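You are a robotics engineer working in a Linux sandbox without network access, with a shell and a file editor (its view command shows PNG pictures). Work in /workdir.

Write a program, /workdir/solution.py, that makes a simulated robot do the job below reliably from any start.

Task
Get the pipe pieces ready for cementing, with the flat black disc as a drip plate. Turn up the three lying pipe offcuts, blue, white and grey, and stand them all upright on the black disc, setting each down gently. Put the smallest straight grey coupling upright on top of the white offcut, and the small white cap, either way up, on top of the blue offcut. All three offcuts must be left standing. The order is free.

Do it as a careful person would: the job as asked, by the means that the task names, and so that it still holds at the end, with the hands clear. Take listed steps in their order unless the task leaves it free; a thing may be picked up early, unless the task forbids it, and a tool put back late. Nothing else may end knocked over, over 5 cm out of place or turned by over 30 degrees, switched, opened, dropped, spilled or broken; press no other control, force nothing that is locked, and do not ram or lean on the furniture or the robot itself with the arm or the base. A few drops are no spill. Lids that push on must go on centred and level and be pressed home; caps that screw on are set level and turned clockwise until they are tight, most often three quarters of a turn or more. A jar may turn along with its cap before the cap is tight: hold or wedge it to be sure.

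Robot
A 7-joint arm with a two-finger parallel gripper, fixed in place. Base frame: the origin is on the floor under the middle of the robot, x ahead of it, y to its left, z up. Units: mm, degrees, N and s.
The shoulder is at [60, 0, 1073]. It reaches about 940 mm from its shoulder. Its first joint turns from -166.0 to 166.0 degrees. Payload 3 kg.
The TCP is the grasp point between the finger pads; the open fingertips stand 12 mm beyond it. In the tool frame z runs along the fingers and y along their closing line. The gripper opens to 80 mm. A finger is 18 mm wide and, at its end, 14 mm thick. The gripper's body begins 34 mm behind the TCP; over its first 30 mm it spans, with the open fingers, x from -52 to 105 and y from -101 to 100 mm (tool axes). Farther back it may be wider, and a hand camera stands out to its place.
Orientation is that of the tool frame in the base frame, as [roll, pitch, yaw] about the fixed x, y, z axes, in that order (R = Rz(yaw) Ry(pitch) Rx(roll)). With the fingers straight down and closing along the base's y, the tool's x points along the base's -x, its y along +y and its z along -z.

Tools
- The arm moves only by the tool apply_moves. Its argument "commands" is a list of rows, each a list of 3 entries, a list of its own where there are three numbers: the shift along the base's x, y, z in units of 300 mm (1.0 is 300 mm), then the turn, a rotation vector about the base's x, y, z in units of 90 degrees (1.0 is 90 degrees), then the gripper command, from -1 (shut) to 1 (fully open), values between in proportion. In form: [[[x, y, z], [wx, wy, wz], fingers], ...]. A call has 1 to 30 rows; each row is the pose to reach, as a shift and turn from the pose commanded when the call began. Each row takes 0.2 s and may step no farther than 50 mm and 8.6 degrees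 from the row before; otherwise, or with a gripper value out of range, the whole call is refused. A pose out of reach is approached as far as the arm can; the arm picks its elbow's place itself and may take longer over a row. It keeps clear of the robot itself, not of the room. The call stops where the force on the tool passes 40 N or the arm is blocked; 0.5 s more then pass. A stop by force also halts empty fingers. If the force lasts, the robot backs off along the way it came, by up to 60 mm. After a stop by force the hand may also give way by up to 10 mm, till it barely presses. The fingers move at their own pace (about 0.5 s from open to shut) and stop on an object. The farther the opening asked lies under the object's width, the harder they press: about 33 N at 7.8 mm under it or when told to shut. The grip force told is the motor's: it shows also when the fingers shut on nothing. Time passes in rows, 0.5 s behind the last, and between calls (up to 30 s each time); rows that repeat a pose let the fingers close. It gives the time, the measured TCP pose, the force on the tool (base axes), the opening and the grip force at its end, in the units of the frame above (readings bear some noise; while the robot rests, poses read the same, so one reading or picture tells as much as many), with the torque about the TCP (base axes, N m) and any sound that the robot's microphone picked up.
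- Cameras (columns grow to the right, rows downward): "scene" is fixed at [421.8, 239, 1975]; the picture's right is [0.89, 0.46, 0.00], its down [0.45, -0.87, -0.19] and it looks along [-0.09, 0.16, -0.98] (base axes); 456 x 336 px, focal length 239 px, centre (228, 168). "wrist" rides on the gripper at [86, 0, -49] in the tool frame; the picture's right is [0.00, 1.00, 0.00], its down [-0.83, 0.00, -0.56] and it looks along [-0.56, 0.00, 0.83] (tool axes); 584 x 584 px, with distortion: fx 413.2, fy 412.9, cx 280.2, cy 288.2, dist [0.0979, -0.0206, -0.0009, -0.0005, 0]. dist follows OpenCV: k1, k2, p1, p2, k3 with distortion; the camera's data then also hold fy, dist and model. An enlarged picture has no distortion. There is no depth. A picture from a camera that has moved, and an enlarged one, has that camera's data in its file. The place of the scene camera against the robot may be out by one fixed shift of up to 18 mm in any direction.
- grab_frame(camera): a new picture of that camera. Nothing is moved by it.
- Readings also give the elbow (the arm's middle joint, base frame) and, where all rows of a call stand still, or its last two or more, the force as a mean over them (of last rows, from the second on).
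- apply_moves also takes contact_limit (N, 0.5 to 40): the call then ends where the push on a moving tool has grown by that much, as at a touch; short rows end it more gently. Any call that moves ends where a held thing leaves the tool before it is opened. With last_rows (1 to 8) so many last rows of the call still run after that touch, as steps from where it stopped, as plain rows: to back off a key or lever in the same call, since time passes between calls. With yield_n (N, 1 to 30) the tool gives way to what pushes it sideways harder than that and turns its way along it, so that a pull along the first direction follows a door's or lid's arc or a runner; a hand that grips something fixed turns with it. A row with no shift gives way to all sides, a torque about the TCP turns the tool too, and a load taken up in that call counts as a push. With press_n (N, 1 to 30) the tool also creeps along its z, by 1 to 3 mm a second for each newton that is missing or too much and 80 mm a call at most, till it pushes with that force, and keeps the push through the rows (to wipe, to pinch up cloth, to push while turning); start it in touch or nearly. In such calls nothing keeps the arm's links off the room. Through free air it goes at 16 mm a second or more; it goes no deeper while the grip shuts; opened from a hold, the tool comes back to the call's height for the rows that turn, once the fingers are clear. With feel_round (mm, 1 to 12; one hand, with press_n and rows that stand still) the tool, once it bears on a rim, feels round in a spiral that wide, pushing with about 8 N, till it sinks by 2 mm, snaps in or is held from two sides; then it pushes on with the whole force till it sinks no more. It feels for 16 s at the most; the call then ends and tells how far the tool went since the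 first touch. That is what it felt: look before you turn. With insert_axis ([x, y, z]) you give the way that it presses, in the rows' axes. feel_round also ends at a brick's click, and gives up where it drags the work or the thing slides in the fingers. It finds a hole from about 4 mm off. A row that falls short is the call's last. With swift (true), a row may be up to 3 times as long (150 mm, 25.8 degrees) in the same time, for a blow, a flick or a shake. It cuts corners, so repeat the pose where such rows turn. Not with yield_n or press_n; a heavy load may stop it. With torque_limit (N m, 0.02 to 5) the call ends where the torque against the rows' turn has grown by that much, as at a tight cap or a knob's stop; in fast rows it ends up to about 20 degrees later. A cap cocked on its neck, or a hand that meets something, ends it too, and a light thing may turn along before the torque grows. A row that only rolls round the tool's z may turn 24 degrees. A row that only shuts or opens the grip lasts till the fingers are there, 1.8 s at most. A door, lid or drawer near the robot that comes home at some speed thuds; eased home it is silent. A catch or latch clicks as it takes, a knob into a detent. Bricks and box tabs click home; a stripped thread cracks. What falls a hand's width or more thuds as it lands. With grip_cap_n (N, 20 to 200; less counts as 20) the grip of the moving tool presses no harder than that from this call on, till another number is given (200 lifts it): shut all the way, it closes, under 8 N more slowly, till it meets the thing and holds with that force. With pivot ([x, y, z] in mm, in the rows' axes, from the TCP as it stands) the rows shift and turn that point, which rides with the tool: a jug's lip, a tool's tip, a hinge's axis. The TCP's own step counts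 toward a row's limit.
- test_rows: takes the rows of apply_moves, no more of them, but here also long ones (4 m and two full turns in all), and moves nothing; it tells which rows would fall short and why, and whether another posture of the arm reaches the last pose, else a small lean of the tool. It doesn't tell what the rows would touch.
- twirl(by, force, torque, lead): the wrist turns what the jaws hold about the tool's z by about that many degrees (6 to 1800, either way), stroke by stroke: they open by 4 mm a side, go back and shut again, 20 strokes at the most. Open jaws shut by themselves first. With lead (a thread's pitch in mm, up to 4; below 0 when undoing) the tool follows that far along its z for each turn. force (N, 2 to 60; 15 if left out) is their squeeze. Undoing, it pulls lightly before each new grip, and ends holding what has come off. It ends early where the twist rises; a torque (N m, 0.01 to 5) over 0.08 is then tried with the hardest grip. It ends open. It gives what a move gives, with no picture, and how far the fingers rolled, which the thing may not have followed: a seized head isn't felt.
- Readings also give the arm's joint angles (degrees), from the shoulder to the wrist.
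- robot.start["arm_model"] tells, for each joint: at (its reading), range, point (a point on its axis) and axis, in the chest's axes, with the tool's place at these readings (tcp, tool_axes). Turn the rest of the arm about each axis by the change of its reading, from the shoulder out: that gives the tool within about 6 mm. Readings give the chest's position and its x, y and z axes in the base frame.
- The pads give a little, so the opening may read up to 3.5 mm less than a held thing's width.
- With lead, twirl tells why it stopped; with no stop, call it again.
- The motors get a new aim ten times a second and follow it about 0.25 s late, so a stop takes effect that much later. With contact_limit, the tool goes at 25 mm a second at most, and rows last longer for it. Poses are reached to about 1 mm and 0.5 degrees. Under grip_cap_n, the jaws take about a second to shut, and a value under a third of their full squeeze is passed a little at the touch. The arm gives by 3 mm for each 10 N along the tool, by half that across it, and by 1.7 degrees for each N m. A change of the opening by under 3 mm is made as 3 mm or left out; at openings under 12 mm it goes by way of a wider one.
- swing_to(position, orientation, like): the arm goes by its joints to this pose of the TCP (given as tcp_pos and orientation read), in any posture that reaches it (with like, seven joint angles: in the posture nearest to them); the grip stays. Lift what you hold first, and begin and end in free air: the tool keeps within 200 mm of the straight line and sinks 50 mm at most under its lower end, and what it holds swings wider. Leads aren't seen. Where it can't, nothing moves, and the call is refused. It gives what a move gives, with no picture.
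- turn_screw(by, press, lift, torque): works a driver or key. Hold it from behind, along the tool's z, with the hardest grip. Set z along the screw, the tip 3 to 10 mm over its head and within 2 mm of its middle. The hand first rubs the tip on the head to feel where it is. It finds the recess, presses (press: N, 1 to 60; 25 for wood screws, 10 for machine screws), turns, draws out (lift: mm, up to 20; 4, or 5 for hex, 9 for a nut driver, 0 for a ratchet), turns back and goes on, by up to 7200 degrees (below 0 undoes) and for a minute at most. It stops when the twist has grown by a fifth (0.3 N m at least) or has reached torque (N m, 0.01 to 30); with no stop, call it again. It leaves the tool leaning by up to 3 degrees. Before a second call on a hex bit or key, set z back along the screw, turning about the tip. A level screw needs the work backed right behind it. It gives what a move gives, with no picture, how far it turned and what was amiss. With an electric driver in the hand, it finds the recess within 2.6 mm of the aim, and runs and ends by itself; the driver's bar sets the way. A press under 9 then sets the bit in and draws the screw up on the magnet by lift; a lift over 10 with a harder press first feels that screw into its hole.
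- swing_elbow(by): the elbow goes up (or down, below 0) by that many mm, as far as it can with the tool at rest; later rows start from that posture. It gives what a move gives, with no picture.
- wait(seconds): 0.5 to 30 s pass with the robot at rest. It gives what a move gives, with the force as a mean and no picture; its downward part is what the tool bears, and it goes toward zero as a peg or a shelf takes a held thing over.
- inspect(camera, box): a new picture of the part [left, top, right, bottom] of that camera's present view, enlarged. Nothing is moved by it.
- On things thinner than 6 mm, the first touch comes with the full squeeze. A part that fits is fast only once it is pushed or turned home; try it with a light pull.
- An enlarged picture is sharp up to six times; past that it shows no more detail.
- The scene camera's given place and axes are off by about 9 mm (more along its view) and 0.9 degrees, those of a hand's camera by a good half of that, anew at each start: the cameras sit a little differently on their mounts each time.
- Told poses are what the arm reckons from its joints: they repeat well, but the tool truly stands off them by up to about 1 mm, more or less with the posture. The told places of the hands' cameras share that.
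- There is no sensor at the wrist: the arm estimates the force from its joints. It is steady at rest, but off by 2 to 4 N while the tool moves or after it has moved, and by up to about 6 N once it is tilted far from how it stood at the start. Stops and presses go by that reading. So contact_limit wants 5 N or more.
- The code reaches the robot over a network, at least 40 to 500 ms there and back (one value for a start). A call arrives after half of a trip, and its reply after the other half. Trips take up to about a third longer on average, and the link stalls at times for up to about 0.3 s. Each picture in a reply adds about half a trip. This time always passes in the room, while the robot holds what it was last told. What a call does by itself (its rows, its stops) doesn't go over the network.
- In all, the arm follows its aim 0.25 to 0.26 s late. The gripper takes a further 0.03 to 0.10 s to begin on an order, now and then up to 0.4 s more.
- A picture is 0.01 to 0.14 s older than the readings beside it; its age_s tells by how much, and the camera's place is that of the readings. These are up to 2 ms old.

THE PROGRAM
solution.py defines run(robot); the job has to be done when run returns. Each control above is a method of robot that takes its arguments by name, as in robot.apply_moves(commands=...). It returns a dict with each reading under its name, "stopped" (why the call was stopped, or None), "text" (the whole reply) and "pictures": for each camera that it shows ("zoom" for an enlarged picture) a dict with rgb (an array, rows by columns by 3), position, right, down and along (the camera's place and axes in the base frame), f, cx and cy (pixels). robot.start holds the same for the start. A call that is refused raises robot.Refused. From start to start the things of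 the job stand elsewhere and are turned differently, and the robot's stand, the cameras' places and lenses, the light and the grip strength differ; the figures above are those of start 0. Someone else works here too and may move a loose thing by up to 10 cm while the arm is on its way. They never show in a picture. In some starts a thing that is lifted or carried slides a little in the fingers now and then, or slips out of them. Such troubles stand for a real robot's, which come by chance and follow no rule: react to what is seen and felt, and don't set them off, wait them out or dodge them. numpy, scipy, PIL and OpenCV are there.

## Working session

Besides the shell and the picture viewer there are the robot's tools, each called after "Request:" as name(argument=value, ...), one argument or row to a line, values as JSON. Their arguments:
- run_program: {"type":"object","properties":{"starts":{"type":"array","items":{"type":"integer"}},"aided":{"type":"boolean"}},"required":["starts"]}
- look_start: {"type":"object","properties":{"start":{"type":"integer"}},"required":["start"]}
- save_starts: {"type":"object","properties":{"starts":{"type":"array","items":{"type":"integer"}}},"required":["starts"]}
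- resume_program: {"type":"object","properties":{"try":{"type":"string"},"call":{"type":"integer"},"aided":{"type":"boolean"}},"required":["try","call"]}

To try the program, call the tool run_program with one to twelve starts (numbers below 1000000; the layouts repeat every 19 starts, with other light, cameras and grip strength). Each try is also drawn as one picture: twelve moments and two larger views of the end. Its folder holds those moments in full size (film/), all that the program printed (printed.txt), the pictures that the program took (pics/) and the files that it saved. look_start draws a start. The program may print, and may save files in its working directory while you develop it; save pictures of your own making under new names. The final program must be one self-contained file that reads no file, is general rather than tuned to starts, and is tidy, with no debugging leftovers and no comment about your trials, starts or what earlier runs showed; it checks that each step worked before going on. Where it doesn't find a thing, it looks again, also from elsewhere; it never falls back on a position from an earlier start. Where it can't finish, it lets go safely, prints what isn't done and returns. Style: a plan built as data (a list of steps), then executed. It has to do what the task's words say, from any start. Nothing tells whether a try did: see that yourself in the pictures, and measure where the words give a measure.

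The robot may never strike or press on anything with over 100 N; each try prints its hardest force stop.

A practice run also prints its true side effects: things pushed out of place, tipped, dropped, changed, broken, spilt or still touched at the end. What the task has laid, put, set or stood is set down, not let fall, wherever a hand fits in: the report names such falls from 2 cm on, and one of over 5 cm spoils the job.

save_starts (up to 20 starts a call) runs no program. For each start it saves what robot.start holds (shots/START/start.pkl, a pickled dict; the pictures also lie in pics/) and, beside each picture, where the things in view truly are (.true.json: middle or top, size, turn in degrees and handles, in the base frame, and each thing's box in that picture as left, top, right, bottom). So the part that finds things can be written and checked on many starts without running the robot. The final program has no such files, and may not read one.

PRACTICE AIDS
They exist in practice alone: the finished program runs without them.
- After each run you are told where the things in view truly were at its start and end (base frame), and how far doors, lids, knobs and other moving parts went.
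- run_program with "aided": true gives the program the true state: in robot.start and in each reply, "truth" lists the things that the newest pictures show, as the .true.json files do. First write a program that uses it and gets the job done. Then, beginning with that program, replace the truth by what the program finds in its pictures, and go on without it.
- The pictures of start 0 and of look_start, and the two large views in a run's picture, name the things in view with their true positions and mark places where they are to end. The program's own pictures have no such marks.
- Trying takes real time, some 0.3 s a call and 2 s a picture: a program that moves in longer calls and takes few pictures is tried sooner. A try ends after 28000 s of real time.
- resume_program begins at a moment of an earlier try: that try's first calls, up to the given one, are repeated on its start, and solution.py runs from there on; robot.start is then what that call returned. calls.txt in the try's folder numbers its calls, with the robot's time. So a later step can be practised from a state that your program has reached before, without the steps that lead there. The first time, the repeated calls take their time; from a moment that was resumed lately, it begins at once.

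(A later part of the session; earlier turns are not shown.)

```bash
cd /workdir && ls runs/080_start572 | head; ls runs/080_start572/pics | wc -l; wc -l runs/080_start572/calls.txt; head -5 runs/080_start572/calls.txt | cut -c1-250; ls dev; wc -l dev/p[1-7]_*.py
```

```text
calls.txt
film
film.png
pics
printed.txt
solution.py
336
955 runs/080_start572/calls.txt
1 0.5 s test_rows
2 2.7 s apply_moves
3 3.8 s wait
4 3.9 s grab_frame
5 4.1 s test_rows
aided.py
crops.py
ed.py
ends.py
fake.py
fdraw.py
first.sh
force.py
force2.py
force3.py
fsum.py
lib.py
m1.py
mk.sh
mk_loads.py
old
old10
old11
old2
old3
old4
old5
old6
old7
old8
old9
p1_base.py
p2_plan.py
p3_picture.py
p4_vision.py
p5_hand.py
p6_scout.py
p7_job.py
probe_near.py
reach.sh
rep.py
res.py
res2.py
res3.py
res4.py
rest.sh
see.py
sheet.py
sheet2.py
sheet3.py
solution_good_10of10.py
solution_run045.py
solution_run046.py
solution_run053.py
solution_run060.py
solution_run066.py
solution_run077.py
spy.py
t_back.py
t_bench.py
t_bench2.py
t_bench3.py
t_cal.py
t_capload.py
t_capreg.py
t_col.py
t_corner.py
t_cover.py
t_dim.py
t_drift.py
t_drops.py
t_elbow.py
t_false.py
t_ik.py
t_j5.py
t_j5b.py
t_label.py
t_load.py
t_load2.py
t_loads.py
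t_marks.py
t_moved.py
t_moves.py
t_ov.py
t_reach.py
t_rest.py
t_search.py
t_shift.py
t_slide.py
t_slide_set.py
t_strip.py
t_survey.py
t_track.py
t_tray.py
t_views.py
tops.py
  355 dev/p1_base.py
  368 dev/p2_plan.py
  100 dev/p3_picture.py
  326 dev/p4_vision.py
  125 dev/p5_hand.py
  236 dev/p6_scout.py
  463 dev/p7_job.py
 1973 total
```

View /workdir/runs/080_start572/film.png

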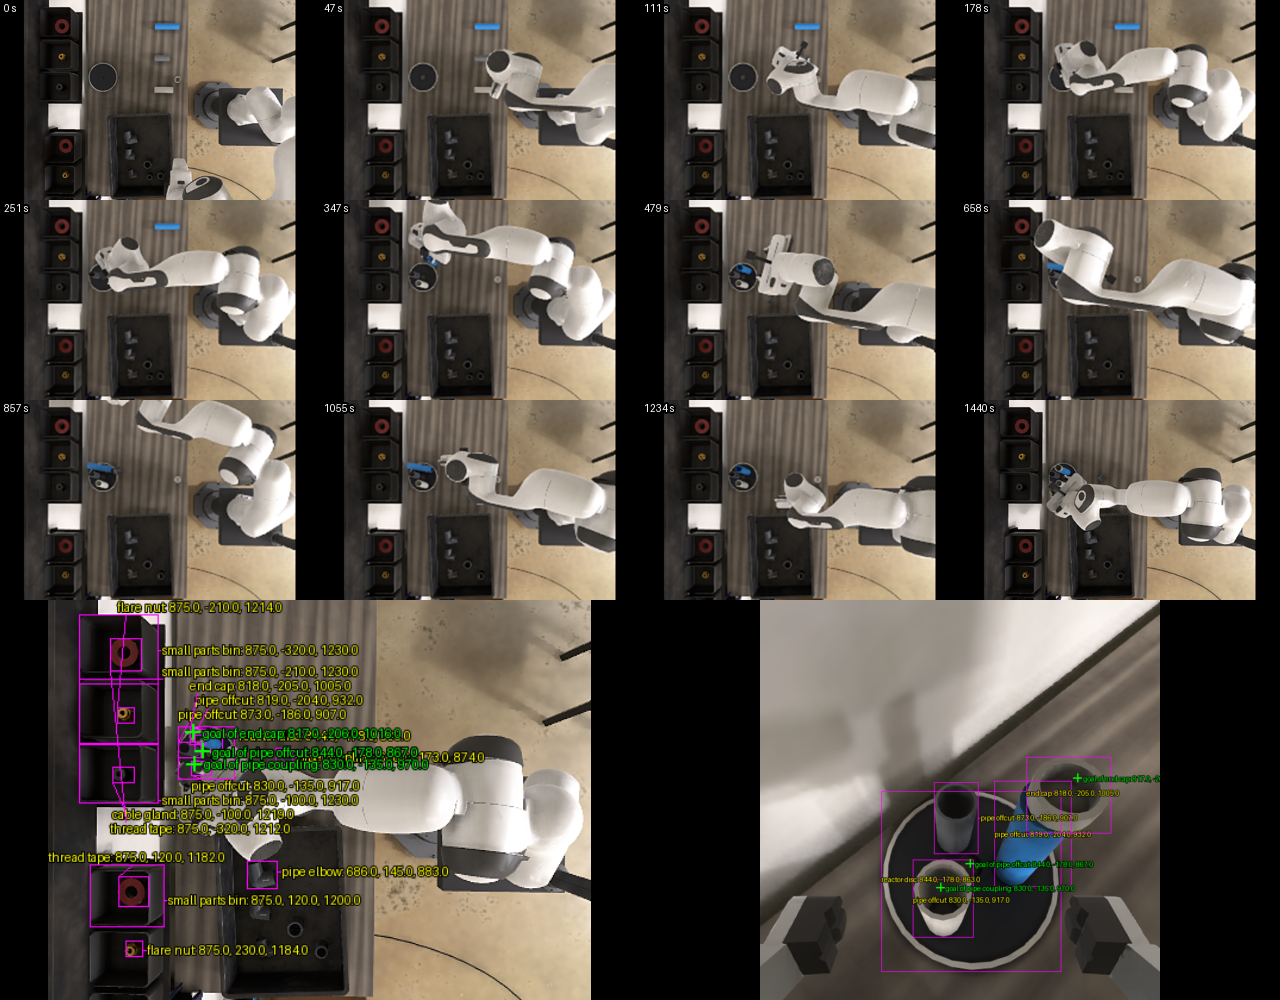

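```bash
cd /workdir && cat dev/p7_job.py
```

```text
# --------------------------------------------------------------------------- doing the job

MOST_MISHAPS = 16                                        # for any one thing
ELBOW_ROOM = 220.0                                       # things this close may bar the way to another

# Leans for taking a thing, in groups; the most wished first.
TO_TURN_UP = (42, 46, 38, 52, 58), (-60,)
ONTO_DISC = (35, 45, 20), (-35,)
OUT_OF_TRAY = (-15, 8, 0), (-30, -38), (16, 25, 35)
ONTO_OFFCUT = (-38, -30, -45), (-15, 8, 0), (16, 25, 35)
TO_LAY_DOWN = ((46, -58, 39),)
TO_SHIFT_STANDING = ((8, 0, 16, -15, -25, 25, -35, 35, -45),)
TO_SHIFT_LYING = ((90, 75, 62, -75, 50, -60, 41),)


class Job(Scout):
    """Works through a plan, always from what the room is seen to be like."""

    def __init__(self, robot, plan):
        super().__init__(robot)
        self.plan = plan
        self.mishaps = Counter()
        self.failed_poses = []
        self.past_strokes = []
        self.blank_readings = 0
        self.sought = None              # a thing that others are being put aside for

    # ---- choosing how to take a thing and where to put it

    def places_on_base(self, step):
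        """Where the thing's middle may go, and a cost for each place; the cheapest first."""
        base, rise = self.room.tubes[step.base], UP * step.thing.length / 2
        if step.base != DISC:
            return (base.top + rise)[None], np.zeros(1)
        ahead = bearing(base.centre - self.planner.arm.shoulder)
        wished = {other.thing: base.top + other.spot[0] * heading(ahead) + other.spot[1] * heading(ahead + 90)
                  for other in self.plan if other.base == DISC and not self.is_done(other)}
        feet = np.vstack([wished.pop(step.thing)] + [base.top + out * heading(ahead + np.arange(0.0, 360, 600 / out))
                                                     for out in (15, 30, 48)])
        free = self.free_around(feet + 12 * UP, step.thing, DISC)
        cost = np.linalg.norm(feet - feet[0], axis=1) / 12 + np.maximum(48 - free, 0) / 2
        for spot in wished.values():
            cost += np.maximum(64 - np.linalg.norm(feet - spot, axis=1), 0) / 4
        best = ranked(np.where(free > 30, cost, np.inf))
        return feet[best] + rise, cost[best]

    def places_on_bench(self, tube, upright):
        """Free places on the bench near the thing, to put it down and take it anew."""
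        room = self.room
        feet = room.bench.point(np.arange(110.0, 300, 45)[:, None], np.arange(*room.span, 40)).reshape(-1, 3)
        free = self.free_around(feet + 3 * UP, tube.kind) - (0 if upright else tube.kind.length / 2)
        reach = np.linalg.norm((feet - self.planner.arm.shoulder)[:, :2], axis=1)
        cost = (np.linalg.norm((feet - tube.centre)[:, :2], axis=1) / 200 + np.abs(reach - 600) / 200
                + np.maximum(120 - free, 0) / 15)
        best = ranked(np.where(free > 45, cost, np.inf))[:12]
        return feet[best] + UP * (tube.kind.length / 2 if upright else tube.kind.radius * FLAT), cost[best]

    def free_around(self, points, *ignored):
        """Distance from the points to the tray and to the other things."""
        free = [tube.distance(points) for kind, tube in self.room.tubes.items() if kind not in ignored]
        return np.min(free + [self.room.tray.beyond(points, TRAY_OUTSIDE)], axis=0)

    def failures(self, poses):
        """How often a pose like each of these has been tried in vain."""
        return np.array([sum(stretch(pose, failed, 15, 15) < 1 for failed in self.failed_poses) for pose in poses])

    def discouragement(self, poses):
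        """A cost for having failed in such a pose, which after a second time rules it out."""
        failures = self.failures(poses)
        return np.where(failures < 2, failures, np.inf)

    def ways_to_place(self, held, places, upright, slack=0.0):
        """(middle, azimuth) pairs for setting the held thing down, the best first."""
        places, shape = list(zip(*places)), hand_shape(release_opening(held.kind)) - (0, 0, 0, slack)
        for first in range(0, len(places), 8):
            centres, azimuths, costs = map(np.array, zip(*[
                (centre, azimuth, cost) for centre, cost in places[first:first + 8]
                for azimuth in self.planner.azimuths(centre)]))
            poses = place_poses(held, centres, azimuths, upright)
            costs = costs + self.planner.rate(standoff(poses), poses, shape) + self.failures(poses)
            if not upright:
                costs += self.turning_up_cost(held, centres, poses)
            if np.isfinite(costs).any():
                return [(centres[i], azimuths[i]) for i in ranked(costs)]
        return []

    def turning_up_cost(self, held, centres, poses):
        """How hard it would be to turn the held thing up, once it is laid at these places in these poses."""
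        planner, costs = self.planner, []
        grip = next(grips(held.kind, TO_TURN_UP[0]))
        for way in (held.way,) if held.way else (1, -1):
            azimuths = nearest_turn(bearing(way * tool_axes(poses) @ held.axis), planner.azimuths(centres[0]).mean())
            picks = posed(centres + heading(azimuths) * held.kind.length / 2 + 5 * UP, azimuths, grip.lean - 90)
            costs.append(2 * planner.rate(planner.hover(picks), picks, hand_shape(grip.opening)))
        return np.minimum(np.min(costs, axis=0), 20.0)

    def ways_to_pick(self, tube, grip):
        """Poses for taking the thing in this grip, the best first."""
        poses = pick_poses(tube, grip, self.planner.azimuths(tube.centre, 7.5))
        cost = self.planner.rate(self.planner.hover(poses), poses, hand_shape(grip.opening))
        cost += self.discouragement(poses) + np.abs(poses[:, 3] - self.hand.pose[3]) / 1000
        return poses[ranked(cost)]

    def choose_grip(self, kind, step=None):
        """A grip and poses that take the thing to its base or, failing that, aside; None if there are none."""
        room, tube = self.room, self.room.tubes[kind]
        if room.borne_by(kind):
            return None
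        options = []                                        # leans, places and whether it ends upright
        if tube.upright and tube.way < 0:
            options.append((TO_LAY_DOWN, self.places_on_bench(tube, False), False))
        elif step is not None and self.is_ready(step.base) and not tube.unread:
            leans = (TO_TURN_UP if not tube.upright else ONTO_DISC if step.base == DISC
                     else OUT_OF_TRAY if room.tray.holds(tube.centre) else ONTO_OFFCUT)
            options.append((leans, self.places_on_base(step), True))
        if step is not None and not tube.upright:           # standing free, it shows all its sides and suits any grip
            options.append((TO_TURN_UP, self.places_on_bench(tube, True), True))
        options.append((TO_SHIFT_STANDING if tube.upright else TO_SHIFT_LYING,
                        self.places_on_bench(tube, tube.upright), tube.upright))
        for leans, places, upright in options:
            for grip in (grip for group in leans for grip in grips(kind, group)):
                poses = self.ways_to_pick(tube, grip)
                with room.without(kind):
                    if len(poses) and self.ways_to_place(as_held(tube, grip, poses[0, :3], tool_axes(poses[0])),
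                                                         places, upright):
                        return grip, poses
        return self.choose_askew_grip(tube)

    def choose_askew_grip(self, tube):
        """A grip and poses that get the thing out of where no square grip fits; None if there are none."""
        if tube.upright:
            choices = [replace(grip, askew=True) for grip in grips(tube.kind, TO_SHIFT_STANDING[0]) if tube.kind.short]
        else:
            choices = [Grip(lean, tube.kind.length / 2 - short, opening, askew=True) for short, opening, lean
                       in itertools.product((0.0, 8.0, 16.0), (42.0, 50.0, 58.0), TO_SHIFT_LYING[0])]
            if self.room.ground(tube.skin(25.0)).max() >= self.room.bench.top + DISC.length:    # by the disc's rim
                choices += [replace(grip, lift=DISC.length) for grip in choices]
        for grip in choices:
            poses = self.ways_to_pick(tube, grip)
            if len(poses):
                return grip, poses
        return None

    def choose_blocker(self, kind, spared):
        """The thing to put aside first so that this one can be taken; None if that would not help."""
        room = self.room
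        gaps = {other: apart(tube.centre, room.tubes[kind].centre) for other, tube in room.tubes.items()
                if other in TOP_DOWN and other not in (kind, DISC, *spared)}
        near = [other for other in sorted(gaps, key=gaps.get) if gaps[other] < ELBOW_ROOM]
        with room.without(*near):
            if not near or self.choose_grip(kind) is None:
                return None
        for other in near:
            with room.without(other, *room.borne_by(other)):
                if self.choose_grip(kind) is not None:
                    return other
        return near[0]

    def lies_open(self, tube):
        """Whether a roomy grip would fit the thing at this place."""
        kind, (leans,) = tube.kind, TO_SHIFT_STANDING if tube.upright else TO_SHIFT_LYING
        roomy = (replace(grip, askew=kind.short) for grip in itertools.islice(grips(kind, leans), len(leans)))
        return any(len(self.ways_to_pick(tube, grip)) for grip in roomy)

    def strokes(self, tube):
        """Free strokes along the ground that give the thing more room, the best first; the disc is shoved last."""
        room, skin = self.room, tube.skin()
        first, step = (room.tray.yaw, 9) if tube.upright else (bearing(tube.axis), 30 if tube.kind.short else 90)
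        lengths = (26.0, 42.0, 60.0) if tube.kind.short else (26.0, 42.0, 60.0, 85.0, 115.0)
        strokes = np.vstack([length * heading(first + np.arange(0.0, 360, step)) for length in lengths])
        brink, cost = min(10.0, room.bench.depth(skin).min() - 5), np.full(len(strokes), np.inf)
        for i, stroke in enumerate(strokes):
            sweep = skin + np.linspace(STILL, stroke, 8)[:, None]
            shoved = [DISC] if (room.ground(sweep) - sweep[..., 2]).max() > 5 else []
            with room.without(*shoved):
                gaps = room.distances(sweep[:, skin[:, 2] > tube.centre[2]]).min(2)
                free = np.all(gaps > np.minimum(gaps[:, :1] - 0.5, 1.5))    # it may brush along what it touches now
                if free and room.bench.depth(sweep).min() > brink:
                    gain = (room.crowding(tube.centre) - room.crowding(tube.centre + stroke)
                            + 0.3 * self.lies_open(replace(tube, centre=tube.centre + stroke)))
                    cost[i] = np.linalg.norm(stroke) / 1500 + len(shoved) - gain if gain > 0.01 else np.inf
        return strokes[ranked(cost)]

    def choose_rake(self, tube):
        """Poses to begin in, a stroke, whether the fingers go on top of the thing or behind it, and their opening."""
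        def tries_in_vain(way):
            return sum(apart(place, tube.centre) < 8 and unit(stroke) @ unit(way[0]) > 0.9 and on_top == way[1]
                       for place, stroke, on_top in self.past_strokes)

        planner = self.planner
        with self.room.without(tube.kind):
            ways = itertools.product(self.strokes(tube), (True, False), (FULL_OPENING, 0.0))
            for stroke, on_top, opening in sorted(ways, key=tries_in_vain):
                shape = hand_shape(opening)
                poses = rake_poses(tube, bearing(stroke), planner.azimuths(tube.centre).mean(), opening, on_top)
                for way in (STILL, stroke):
                    poses = poses[planner.gap(shifted(poses, way), shape[::9]) > 0]
                ends = shifted(poses, stroke)
                legs = (planner.hover(poses), poses), (ends, poses), (planner.hover(ends), ends)
                cost = sum(planner.rate(outer, inner, shape) for outer, inner in legs)
                cost += np.abs(poses[:, 4:]).sum(1) / 60 + self.discouragement(poses)
                if np.isfinite(cost).any():
                    return poses[ranked(cost)], stroke + 3 * unit(stroke), on_top, opening
        raise Cornered(f"found no way to take the {tube.kind.name}")

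    # ---- picking and placing

    def take(self, kind, step=None, spared=()):
        """Pick the thing up. If there is no way to it, put aside what bars it, or get it into the open."""
        for _ in range(6):
            if choice := self.choose_grip(kind, step):
                self.pick(kind, *choice)
                if choice[0].askew:
                    self.let_go()
                return
            if blocker := self.choose_blocker(kind, spared):
                self.sought = self.sought or kind
                spared += (blocker,)
                self.find(blocker)
                self.take(blocker, None, spared + (kind,))
                if self.hand.held is not None:
                    self.put_aside()
            else:
                self.rake(kind)
            self.find(kind)
        raise Cornered(f"the {kind.name} is still out of the fingers' reach")

    def hover_over(self, kind, poses, opening):
        """Bring the hand over one of these poses at the thing; that one counts as failed until it has worked."""
        hovers = self.planner.hover(poses)
        self.hand.set_fingers(opening)
        try:
            pose = poses[(hovers == self.approach(kind, hovers)).all(1).argmax()]
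        except Trouble as trouble:
            self.failed_poses += list(poses[:MOST_GOALS if isinstance(trouble, Unreachable) else 1])
            raise
        self.failed_poses.append(pose)
        return pose

    def rake(self, kind):
        """Draw the thing with a fingertip to where there is more room round it."""
        hand, room = self.hand, self.room
        poses, stroke, on_top, opening = self.choose_rake(room.tubes[kind])
        self.past_strokes.append((room.tubes[kind].centre, stroke, on_top))
        pose = self.hover_over(kind, poses, opening)
        if hand.feel_toward(shifted(pose, 5 * on_top * UP), 6, 2.5):
            raise Knock(f"the hand met something over the {kind.name}")
        if on_top:
            hand.feel_toward(shifted(pose, -6 * UP), 5, 0.6)
            hand.feel_toward(shifted(hand.pose, -2.5 * UP), 15, 1.0)    # the arm's give makes that a light press
            pose = hand.pose
        if hand.feel_toward(shifted(pose, stroke), 12 if on_top else 9, 2.5):
            raise Knock(f"the {kind.name} met something as it was drawn")
        room.tubes[kind] = replace(room.tubes[kind], centre=room.tubes[kind].centre + stroke)
        self.failed_poses.pop()
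        back = shifted(hand.pose, 6 * UP if on_top else -2 * unit(stroke))
        hand.follow([hand.pose, back, self.planner.hover(back)], 0.5)

    def pick(self, kind, grip, poses):
        hand, room = self.hand, self.room
        azimuth = self.hover_over(kind, poses, grip.opening)[3]
        tube = room.tubes[kind]
        poses = pick_poses(tube, grip, azimuth + np.array([-20.0, 0.0, 20.0]))
        pose = poses[np.abs(poses[:, 3] - azimuth).argmin()]
        hand.settle_at(self.planner.hover(pose, 0.7 * HOVER))
        if not hand.feel_toward(pose, 10, 5.0):
            hand.settle_at(pose)
        elif hand.pose[2] < pose[2] + 8:                    # the fingertips are on the ground already
            hand.settle_at(shifted(hand.pose, 2 * UP))
        else:
            raise Knock(f"the fingers met something over the {kind.name}")
        held = as_held(tube, grip, hand.origin, hand.axes)
        hand.set_fingers(0.0)
        if not -4.2 < hand.width - 2 * kind.radius < (kind.length if grip.askew else 4.2):
            hand.set_fingers(grip.opening)
            raise Knock(f"the fingers did not close on the {kind.name}")
        hand.held = held
        del room.tubes[kind]
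        self.failed_poses.pop()
        hand.follow([hand.pose, self.planner.hover(pose, 25.0)], 0.6)

    def measure_load(self):
        """See how the held thing sits now; the pads keep it centred along their closing line."""
        fit = fit_load(self.hand.picture(), self.hand.held)
        if fit.support > 0.4:
            leeway = np.array([np.inf, 2.0, np.inf])
            self.hand.held = replace(fit.tube, centre=np.clip(fit.tube.centre, -leeway, leeway))

    def set_down(self, places, upright, base=None):
        """Carry the held thing to one of the places, lower it till it touches, and let go."""
        hand, room, kind = self.hand, self.room, self.hand.held.kind
        self.measure_load()
        ways = self.ways_to_place(hand.held, places, upright) or self.ways_to_place(hand.held, places, upright, 2.5)
        if not ways:
            raise Unreachable(f"found no place for the {kind.name}")
        goals = standoff(place_poses(hand.held, *map(np.array, zip(*ways)), upright))
        if base is None:
            goal, shift = self.travel(goals), STILL
        else:
            before = room.tubes[base]
            goal = self.approach(base, goals)
            shift = room.tubes[base].centre - before.centre
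        centre, azimuth = ways[np.abs(goals - goal).sum(1).argmin()]
        centre = centre + shift
        self.failed_poses.append(place_poses(hand.held, [centre], [azimuth], upright)[0])
        for _ in range(2):
            self.measure_load()
            (pose,) = place_poses(hand.held, [centre], [azimuth], upright)
            if self.planner.gap(pose[None], hand_shape(release_opening(kind)))[0] < -3.5:
                raise Trouble(f"there is no room to set the {kind.name} down as it is held")
            above = shifted(pose, 13 * UP)
            if above[2] > hand.pose[2] + 3:                 # it has slid down, so rise before going across
                hand.settle_at(shifted(hand.pose, (above - hand.pose)[2] * UP))
            hand.settle_at(above)
        if not hand.feel_toward(shifted(pose, -10 * UP), 5, 0.8):
            hand.follow([hand.pose, shifted(pose, 25 * UP)], 0.5)
            raise Knock(f"the {kind.name} met nothing to stand on")
        placed = Tube(kind, centre, UP if upright else heading(bearing(hand.load[0].axis)), hand.held.way)
        room.tubes[kind], hand.held = placed, None
        self.failed_poses.pop()
        room.doubtful.add(kind)
        hand.set_fingers(release_opening(kind))
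        hand.follow([hand.pose, standoff(hand.pose)], 0.5)
        if self.sight(hand.picture(), placed, 5, strict=True):
            room.note(placed)

    def put_aside(self):
        """Set the held thing on the bench: standing if it is held about upright or is to be read, else lying."""
        (tube,) = self.hand.load
        steep = tube.unread or (abs(tube.axis[2]) > (0.3 if tube.kind.short else 0.7) and tube.way >= 0)
        for upright in (steep, not steep):
            with suppress(Unreachable):
                return self.set_down(self.places_on_bench(tube, upright), upright)
        self.let_go()
        raise Knock(f"the {tube.kind.name} had to be put down askew")

    def let_go(self):
        """Lower the held thing, however it sits in the fingers, till it touches the bench, and leave it."""
        hand, room, planner, kind = self.hand, self.room, self.planner, self.hand.held.kind
        (places, costs), turns = self.places_on_bench(hand.load[0], False), np.arange(-150.0, 151.0, 25.0)
        centres = np.repeat(places, len(turns), axis=0)
        poses = posed(centres, np.tile(hand.pose[3] + turns, len(places)), *hand.pose[4:])
        poses[:, :3] -= tool_axes(poses) @ hand.held.centre
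        shape = hand_shape(hand.width + 13, hand.held)
        poses[:, 2] += 2 - planner.gaps(poses, shape)[0]
        above = shifted(poses, 50 * UP)
        costs = (costs[:, None] + np.abs(turns) / 50).ravel()
        costs += planner.rate(above, poses, shape) + planner.rate(standoff(poses), poses, shape)
        if not hand.load[0].upright:
            costs += self.turning_up_cost(hand.held, centres, poses)
        with suppress(Unreachable):
            self.travel(above[ranked(costs)])
        while hand.pose[2] > room.bench.top and not hand.feel_toward(shifted(hand.pose, -40 * UP), 6, 2.0):
            pass
        room.tubes[kind], hand.held = room.landed(hand.load[0]), None
        room.doubtful.add(kind)
        hand.set_fingers(hand.width + 13)
        hand.follow([hand.pose, standoff(hand.pose)], 0.5)

    # ---- working through the plan

    def is_done(self, step):
        return (self.room.stands_on(step.thing, step.base) and self.is_ready(step.base)
                and (not step.thing.marked or self.room.tubes[step.thing].way > 0))

    def is_ready(self, base):
        return all(self.is_done(step) for step in self.plan if step.thing == base)

    def next_step(self):
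        """The first step that is open, can be tried and has not been given up; a sought thing's comes first."""
        steps = [step for step in self.plan if not self.is_done(step) and self.mishaps[step.thing] < MOST_MISHAPS]
        sought = [step for step in steps if step.thing == self.sought]
        return next(iter(sought + [step for step in steps if self.is_ready(step.base)]), None)

    def do(self, step):
        hand, room = self.hand, self.room
        if step.base not in room.tubes:
            self.find(step.base)
        if hand.held is None:
            self.find(step.thing)
            if room.tubes[step.thing].unread:
                self.read_way_up(step.thing)
                self.blank_readings += room.tubes[step.thing].unread * (1.0 if room.tubes[step.thing].upright else 0.5)
            if room.tubes[step.thing].unread and self.blank_readings > 3:
                print(f"The print on the {step.thing.name} does not show, so its way up is a guess.")
                room.tubes[step.thing] = replace(room.tubes[step.thing], way=1)
            if self.is_done(step):
                return
            self.take(step.thing, step)
        if hand.held is None:                               # it was only got into the open
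            return
        if self.is_ready(step.base) and hand.held.way >= 0 and not hand.held.unread:
            with suppress(Unreachable):
                return self.set_down(self.places_on_base(step), True, step.base)
        self.mishaps[step.thing] += 1
        self.put_aside()

    def recover(self, trouble):
        """After a mishap: back away, and doubt whatever may have been knocked."""
        hand, room = self.hand, self.room
        if hand.dropped is not None:
            room.tubes[hand.dropped.kind] = room.landed(hand.dropped)
            room.doubtful.add(hand.dropped.kind)
            hand.dropped = None
        if isinstance(trouble, Cornered):                   # go as near the wall as things lie, and fold the arm more
            hindmost = max(room.bench.depth(tube.skin()).max() for tube in room.tubes.values())
            room.bench = replace(room.bench, doubt=np.clip(BENCH_DEPTH - hindmost, -6, room.bench.doubt))
            self.planner.arm.fold = FULL_FOLD
        if isinstance(trouble, Knock):
            room.doubtful |= {kind for kind, tube in room.tubes.items()
                              if kind in TOP_DOWN and apart(tube.centre, hand.origin) < 150}
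        if self.planner.gap(hand.pose[None], hand.shape)[0] < 20:
            ways_out = [[hand.pose, away] for away in (shifted(hand.pose, 50 * UP), standoff(hand.pose))]
            with suppress(Trouble):
                hand.follow(max(ways_out, key=lambda path: self.planner.gap(sampled(path)[1:], hand.shape).min()), 0.5)

    def attempt(self, subject, action, *arguments):
        """Run one piece of work; a mishap is told, counted against its subject and recovered from."""
        try:
            action(*arguments)
            return True
        except Trouble as trouble:
            print(f"Trying again: {trouble}.")
            self.mishaps[subject] += trouble.weight
            self.recover(trouble)
            return False

    def work(self):
        hand, room = self.hand, self.room
        if not any(self.attempt(None, self.survey) for _ in range(4)):
            return
        reviewed = False
        for _ in range(MOST_MISHAPS * 12):
            step = self.next_step()
            in_doubt = [kind for kind in TOP_DOWN if kind in room.doubtful and self.mishaps[kind] < MOST_MISHAPS
                        and (step is None or kind != step.thing)]
            if in_doubt:
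                self.attempt(in_doubt[0], self.find, in_doubt[0])
            elif hand.held is not None and (step is None or step.thing != hand.held.kind or self.flipped):
                self.attempt(hand.held.kind, self.put_aside)
            elif step is not None:
                if self.attempt(step.thing, self.do, step):
                    self.sought = None
                reviewed = False
            elif not reviewed:
                room.doubtful |= set(TOP_DOWN)
                reviewed = True
            else:
                return


def run(robot):
    job = Job(robot, PLAN)
    try:
        job.work()
    except Exception as error:                              # whatever it was, leave the room safe
        print(f"Stopped early: {error!r}.")
    if job.hand.held is not None:
        with suppress(Trouble):
            job.let_go()
    for step in PLAN:
        if not job.is_done(step) or step.thing in job.room.doubtful:
            print(f"Not done: the {step.thing.name} is not seen standing on the {step.base.name}.")
```

```bash
cd /workdir && cat dev/p6_scout.py; cat dev/p5_hand.py
```

```text
# --------------------------------------------------------------------------- finding things

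CLOSE, WIDE = 250.0, 420.0                               # distances to look from
FREE_AIR = (120.0, 250.0)                                # from the bench's front edge and top
FRONT_STOPS = ((30, 280), (50, 0), (70, -280))           # depth and along, to survey from
BACK_STOPS = ((260, -420), (260, -140), (260, 140), (260, 420))
CALIBRATION_VIEWS = ((260, 0, -60), (150, 34, -60), (150, 0, 50), (150, 34, 150))    # distance, slant, azimuth


class Scout:
    """Takes the hand through the room, and keeps up with what its camera shows there."""

    def __init__(self, robot):
        self.hand, first = Hand(robot), robot.start["pictures"]
        self.overview = [Picture(first["scene"]), self.hand.as_picture(first["wrist"])]
        self.room = Room(self.rough_bench())
        self.planner = Planner(Arm(robot.start), self.room)

    def rough_bench(self, *pictures):
        return replace(find_bench([*self.overview, *pictures]), doubt=60.0)

    def go_to(self, goals):
        """Go to the first of these poses that there is a way to."""
        hand = self.hand
        for path in filter(hand.can_follow, self.planner.routes(hand.pose, hand.joints, goals, hand.shape)):
            hand.follow(path)
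            return path[-1]
        raise Unreachable("found no clear way")

    @property
    def planned_joints(self):
        return self.planner.arm.solve(self.hand.pose[None])[1][0]

    @property
    def flipped(self):
        """Whether the wrist or the shoulder has strayed out of the posture that moves are planned in."""
        return np.abs(self.hand.joints - self.planned_joints).max() > 90

    def free_air(self, like):
        """Poses high over the front of the bench, turned about as this one is; the easiest first."""
        bench = self.room.bench
        aside, tilt = np.array(list(itertools.product((0, -150, 150), (0, -20, 20, -40, 40)))).T
        poses = posed(bench.point(FREE_AIR[0], bench.along(like[:3]) + aside, FREE_AIR[1]), like[3], like[4] + tilt)
        return poses[ranked(self.planner.strain(poses) + np.abs(aside) / 150 + np.abs(tilt) / 40)]

    def travel(self, goals):
        """Go to one of the poses, by way of free air if need be; there a flipped, empty arm is swung back."""
        hand = self.hand
        if hand.held is None and self.flipped:
            with suppress(Unreachable):
                self.go_to(self.free_air(hand.pose))
                if self.flipped:
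                    hand.change_posture(self.planned_joints)
        with suppress(Unreachable):
            return self.go_to(goals)
        if len(goals):
            self.go_to(self.free_air((hand.pose + goals[0]) / 2))
        return self.go_to(goals)

    def look_at(self, target, distance, slant=0.0, azimuth=None):
        """A picture of the target, past whatever is held, and from farther off if the hand has no room."""
        hand = self.hand
        shape, sides = (hand_shape(FULL_OPENING), (0.0,)) if hand.held is None else (hand.shape, (-0.38, 0.38))
        azimuth = hand.pose[3] if azimuth is None else azimuth
        goals = self.planner.viewpoints(target, distance, slant, azimuth, shape, sides)
        if not len(goals):
            goals = self.planner.viewpoints(target, distance + 90, slant, azimuth, shape, sides)
        self.travel(goals)
        if hand.held is None:
            hand.set_fingers(FULL_OPENING)
        return hand.picture()

    def look_closely(self, tube, azimuth=None):
        if tube.upright and tube.kind != DISC:
            return self.look_at(tube.top, CLOSE, 22.0, azimuth)
        return self.look_at(tube.centre, CLOSE + tube.kind.radius, 0.0, azimuth)

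    def another_azimuth(self, target):
        choices = self.planner.azimuths(target)[4:-4]
        return self.planner.random.choice(choices[np.abs(choices - self.hand.pose[3]) > 60])

    def look_along_front(self):
        """Pictures of the bench's front edge, which make sure of it before the hand goes near the shelf."""
        room, guess = self.room, self.room.bench
        pictures = [self.look_at(guess.point(*stop), WIDE) for stop in FRONT_STOPS]
        room.bench = self.rough_bench(*pictures)
        if max(apart(guess.point(*stop), room.bench.point(*stop)) for stop in FRONT_STOPS) > 80:
            raise Trouble("the bench is not where it seemed to be")
        return pictures

    def survey(self):
        """Map the bench, the tray and the things, and measure how the hand camera is mounted."""
        room, self.hand.mount = self.room, np.zeros(6)
        pictures = self.look_along_front() + [self.look_at(room.bench.point(*stop), WIDE) for stop in BACK_STOPS]
        room.warmth = np.median([np.median(picture.tones[..., 1][picture.open_view > 0]) for picture in pictures])
        self.map_furniture(pictures, 25.0)
        room.tubes = assign(candidates(pictures, (CAP, WHITE), room))
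        self.find(CAP)
        self.calibrate(room.tubes[CAP])
        for picture in pictures:
            picture.correct(self.hand.mount)
        self.map_furniture(pictures, 0.0)
        room.tubes = assign(candidates(pictures, KINDS, room, [room.tubes[CAP]])) | {CAP: room.tubes[CAP]}
        if COUPLING in room.tubes and room.tubes[COUPLING].upright:
            room.tubes[COUPLING] = replace(room.tubes[COUPLING], way=1)
        room.elbows = find_elbows(pictures, room)
        room.tubes = {kind: tube for kind, tube in room.tubes.items() if not any(map(tube.overlaps, room.elbows))}
        places = room.bench.along(np.array([room.tray.centre] + [tube.centre for tube in room.tubes.values()]))
        room.span = places.min(), places.max()

    def map_furniture(self, pictures, doubt):
        room = self.room
        room.bench = replace(find_bench(pictures, room.bench), doubt=doubt + 10)
        tray = find_tray(pictures, room)
        if tray is None:
            raise Trouble("the tray was not found")
        room.tray = replace(tray, doubt=doubt / 2)
        room.bench = replace(room.bench, low_from=room.bench.along(tray.centre) - TRAY_OUTSIDE[1] - doubt)

    def calibrate(self, tube):
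        """Find the camera's mounting error from how one thing seems to shift between views."""
        ahead, height, sightings = bearing(tube.centre - self.planner.arm.shoulder), tube.centre[2], []
        for distance, slant, turn in CALIBRATION_VIEWS:
            picture = self.look_at(tube.centre, distance, slant, ahead + turn)
            fit = fit_tube(picture, tube, [(18 * way, STILL) for way in np.eye(3)], picture.open_view)
            sightings.append((picture, (fit.tube.centre - picture.origin) @ picture.axes))
            mount, centre, misfit = solve_mount(sightings, height)
            if not fit.good or misfit > 4:
                raise Trouble("the views for the camera's calibration disagree")
            self.hand.mount, tube = mount, replace(tube, centre=centre)
        self.room.note(replace(tube, centre=np.r_[centre[:2], height]))

    def certain_tubes(self):
        room = self.room
        tubes = [tube for kind, tube in room.tubes.items() if kind not in room.doubtful | {DISC}]
        return tubes + room.elbows + self.hand.load

    def view_of(self, picture, tube):
        """The part of the picture in which nothing known stands before this thing."""
        def distance(other):
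            return np.linalg.norm(other.centre - picture.origin)

        view = picture.view_past([other for other in self.certain_tubes() if other.kind != tube.kind
                                  and (tube.kind == DISC or distance(other) < distance(tube))])
        for wall in self.room.tray.walls_between(picture.origin, tube.centre):
            picture.cover(view, wall)
        return view

    def sight(self, picture, tube, reach, strict=False):
        """Whether the thing is within `reach` of this place, where it is then noted; None if out of view."""
        view = self.view_of(picture, tube)
        fit = refit(picture, self.room.rested(tube), reach, view)
        if not fit.shows(0.35):
            return None
        if ((fit.clear if strict else fit.good) and has_its_colour(picture, fit.tube, view, self.room.warmth)
                and not any(fit.tube.overlaps(arm) for arm in self.room.elbows)):
            self.room.note(fit.tube)
            return True
        return False

    def views_for(self, kind):
        """Pictures of where the thing was last, of its surroundings, and then of the whole bench."""
        room, last = self.room, self.room.tubes.get(kind)
        looks = []
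        if last is not None:
            looks += [lambda: self.look_closely(last),
                      lambda: self.look_closely(last, self.another_azimuth(last.centre)),
                      lambda: self.look_at(last.centre, WIDE, 0.0, self.another_azimuth(last.centre))]
        alongs = room.bench.along(room.tray.centre) + np.arange(-850.0, 151, 200)
        places = room.bench.point(np.array([[20.0], [210.0], [400.0]]), alongs).reshape(-1, 3)
        near = self.hand.origin if last is None else last.centre
        looks += [partial(self.look_at, place, 0.8 * WIDE, 0.0, room.bench.yaw)
                  for place in sorted(places, key=partial(apart, near))]
        for look in looks:
            try:
                yield look()
            except Unreachable:
                continue

    def find(self, kind):
        """Get a close look at the thing, searching ever wider if it is not where it was."""
        room, last, rejected = self.room, self.room.tubes.get(kind), []
        room.doubtful |= {kind} if kind == DISC else {kind, *room.borne_by(kind)}
        for picture in self.views_for(kind):
            for other in TOP_DOWN:
                if other in room.doubtful and other in room.tubes:
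                    self.sight(picture, room.tubes[other], 20 if other == kind else 6, strict=True)
            if kind not in room.doubtful:
                return
            fits = candidates([picture], room.doubtful, room, self.certain_tubes())
            tube = assign([fit for fit in fits if fit.tube.kind != kind
                           or not any(fit.tube.overlaps(other) for other in rejected)]).get(kind)
            if tube is not None:
                if last is not None and last.upright and tube.upright and abs(last.centre[2] - tube.centre[2]) < 8:
                    tube = replace(tube, way=last.way)      # shifted, not fallen
                room.tubes[kind] = tube
                for _ in range(2):
                    if self.sight(self.look_closely(tube, self.another_azimuth(tube.centre)), tube, 20, strict=True):
                        return
                rejected.append(tube)
        raise Missing(f"the {kind.name} was not found")

    def approach(self, kind, goals):
        """Go to one of the poses beside the thing, and make sure that it is still there."""
        hand, room = self.hand, self.room
        opening, before = hand.opening, room.tubes[kind]
        goal = self.travel(goals)
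        if hand.held is None and self.flipped:
            self.travel(goal[None])
        if self.sight(hand.picture(), before, 8) is False:
            self.find(kind)
            after = room.tubes[kind]
            if np.linalg.norm(after.centre - before.centre) > 5 or abs(after.axis @ before.axis) < 0.99:
                raise Trouble(f"the {kind.name} has moved")
            hand.set_fingers(opening)
            self.travel(goal[None])
        return goal

    def read_way_up(self, kind):
        """Tell a fallen coupling's ends apart by its print, looking at one side after another."""
        hand, room, tube = self.hand, self.room, self.room.tubes[kind]
        poses = self.planner.viewpoints(tube.centre, 150.0, 48.0, hand.pose[3], hand_shape(FULL_OPENING))
        eyes = poses[:, :3] + tool_axes(poses) @ CAMERA_PLACE
        new_sides = unit(eyes - tube.centre) @ tube.normals(8).T > 0.48
        with suppress(Unreachable):
            while new_sides.any() and room.tubes[kind].unread:
                gain = new_sides.sum(1)
                pose = self.travel(poses[ranked(np.where(gain > 0, np.linspace(0, 8, len(gain)) - gain, np.inf))])
                new_sides[:, new_sides[(poses == pose).all(1).argmax()]] = False
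                hand.set_fingers(FULL_OPENING)
                picture = hand.picture()
                if self.sight(picture, room.tubes[kind], 4):
                    tube = room.tubes[kind]
                    room.tubes[kind] = replace(tube, way=print_side(picture, tube, self.view_of(picture, tube)))


# --------------------------------------------------------------------------- moving the hand

class Hand:
    """The robot's hand: where it is, what it holds, and the calls that move it."""

    def __init__(self, robot):
        self.robot = robot
        self.opening = FULL_OPENING
        self.held = None                # in the tool frame
        self.dropped = None             # in the base frame, as it left the fingers
        self.mount = np.zeros(6)
        joints = robot.start["joint angles"]
        self.pose = posed(STILL, joints[0] - joints[6], 0)
        self.read(robot.start, self.pose)

    def read(self, reply, aim):
        self.latest = None
        self.origin = np.array(reply["tcp_pos"], float)
        self.axes = Rotation.from_euler("xyz", reply["orientation"], degrees=True).as_matrix()
        self.width, self.joints = reply["grip_width"], np.array(reply["joint angles"])
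        azimuth = nearest_turn(bearing(self.axes[:, 1]) - 90, (self.pose[3] + aim[3]) / 2)
        tilt = np.degrees(np.arctan2(-self.axes[2, 0], -self.axes[2, 2]))
        self.pose = posed(self.origin, azimuth, tilt, np.degrees(np.arcsin(self.axes[2, 1])))

    @property
    def shape(self):
        return hand_shape(self.opening if self.held is None else self.width, self.held)

    @property
    def load(self):
        """What is held, as a list of tubes in the base frame."""
        return [] if self.held is None else [self.held.in_base(self.origin, self.axes)]

    def rows(self, poses):
        turns = Rotation.from_matrix(tool_axes(poses) @ self.axes.T).as_rotvec(degrees=True)
        for before, turn in zip(turns, turns[1:]):
            if np.linalg.norm(turn - before) > 180:         # past half a turn: keep going the same way
                turn -= 360 * unit(turn)
        fingers = 2 * self.opening / FULL_OPENING - 1
        return [[((pose[:3] - self.origin) / 300).tolist(), (turn / 90).tolist(), fingers]
                for pose, turn in zip(poses, turns)]

    def call(self, control, aim, **arguments):
        """Use a control; tells why it stopped, if it did, and notices a lost load."""
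        try:
            reply = control(**arguments)
        except self.robot.Refused as refusal:
            raise Unreachable(f"the robot refused a move ({refusal})") from refusal
        self.read(reply, aim)
        if self.held is not None and self.width < 2 * self.held.kind.radius - 8:
            (self.dropped,), self.held = self.load, None
            raise Knock(f"the {self.dropped.kind.name} is no longer in the fingers")
        return reply["stopped"]

    def send(self, rows, aim, **limits):
        return self.call(self.robot.apply_moves, aim, commands=rows, **limits)

    def raise_elbow(self):
        """Undo the elbow's sideways drift, as the planned arm has it on top."""
        if abs(self.joints[2]) > 30:
            self.call(self.robot.swing_elbow, self.pose, by=300)

    def change_posture(self, joints):
        """Swing the arm into the posture nearest to these joint angles; the hand ends where it is."""
        angles = Rotation.from_matrix(self.axes).as_euler("xyz", degrees=True)
        stopped = self.call(self.robot.swing_to, self.pose, position=self.origin.tolist(),
                            orientation=angles.tolist(), like=joints.tolist())
        if stopped:
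            raise Knock(f"the arm was stopped ({stopped})")

    def can_follow(self, path):
        poses = sampled(path, 400.0, 40.0)[1:]
        return len(poses) > 30 or "would fall short" not in self.robot.test_rows(commands=self.rows(poses))

    def follow(self, path, pace=1.0):
        """Go along a path, easing in and out of each leg."""
        pace *= 1.0 if self.held is None else 0.7
        stops = sampled([self.pose, *path[1:]], 800 * pace, 100.0)
        for a, b in zip(stops, stops[1:]):
            steps = stretch(a, b, 36 * pace, 6.5 * pace)
            if steps < 0.02 and len(stops) > 2:
                continue
            count = int(steps) + 3
            speed = np.minimum(np.minimum(np.arange(count), np.arange(count)[::-1]) + 1, 3)
            parts = np.cumsum(speed) / speed.sum()
            stopped = self.send(self.rows(a + np.outer(parts, b - a)), b)
            if stopped:
                raise Knock(f"the arm was stopped ({stopped})")
            if stretch(self.pose, b, 6.0, 3.0) > 1:
                raise Trouble("the arm fell short of a pose")
            if steps > 4:
                self.raise_elbow()

    def settle_at(self, pose):
        """A short, slow move, repeated till the pose is met closely."""
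        for _ in range(2):
            if stretch(self.pose, pose, 1.0, 0.8) < 1:
                break
            self.follow([self.pose, pose], 0.5)
        if stretch(self.pose, pose, 2.5, 2.0) > 1:
            raise Trouble("the arm fell short of a pose")

    def feel_toward(self, pose, limit, step):
        """Go straight to the pose, but stop at a touch; tells whether there was one."""
        count = min(int(stretch(self.pose, pose, step, 1.0)) + 1, 30)
        poses = np.linspace(self.pose, pose, count + 1)[1:]
        return bool(self.send(self.rows(poses), pose, contact_limit=limit))

    def set_fingers(self, opening):
        if opening != self.opening:
            self.opening = opening
            self.send([[[0, 0, 0], [0, 0, 0], 2 * opening / FULL_OPENING - 1]] * 2, self.pose)

    def as_picture(self, data):
        return Picture(data, (self.origin, self.axes, self.width))

    def picture(self):
        """What the hand camera shows; one picture serves until the next move."""
        if self.latest is None:
            self.call(self.robot.wait, self.pose, seconds=0.5)
            self.latest = self.as_picture(self.robot.grab_frame(camera="wrist")["pictures"]["wrist"])
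        self.latest.correct(self.mount)
        return self.latest
```

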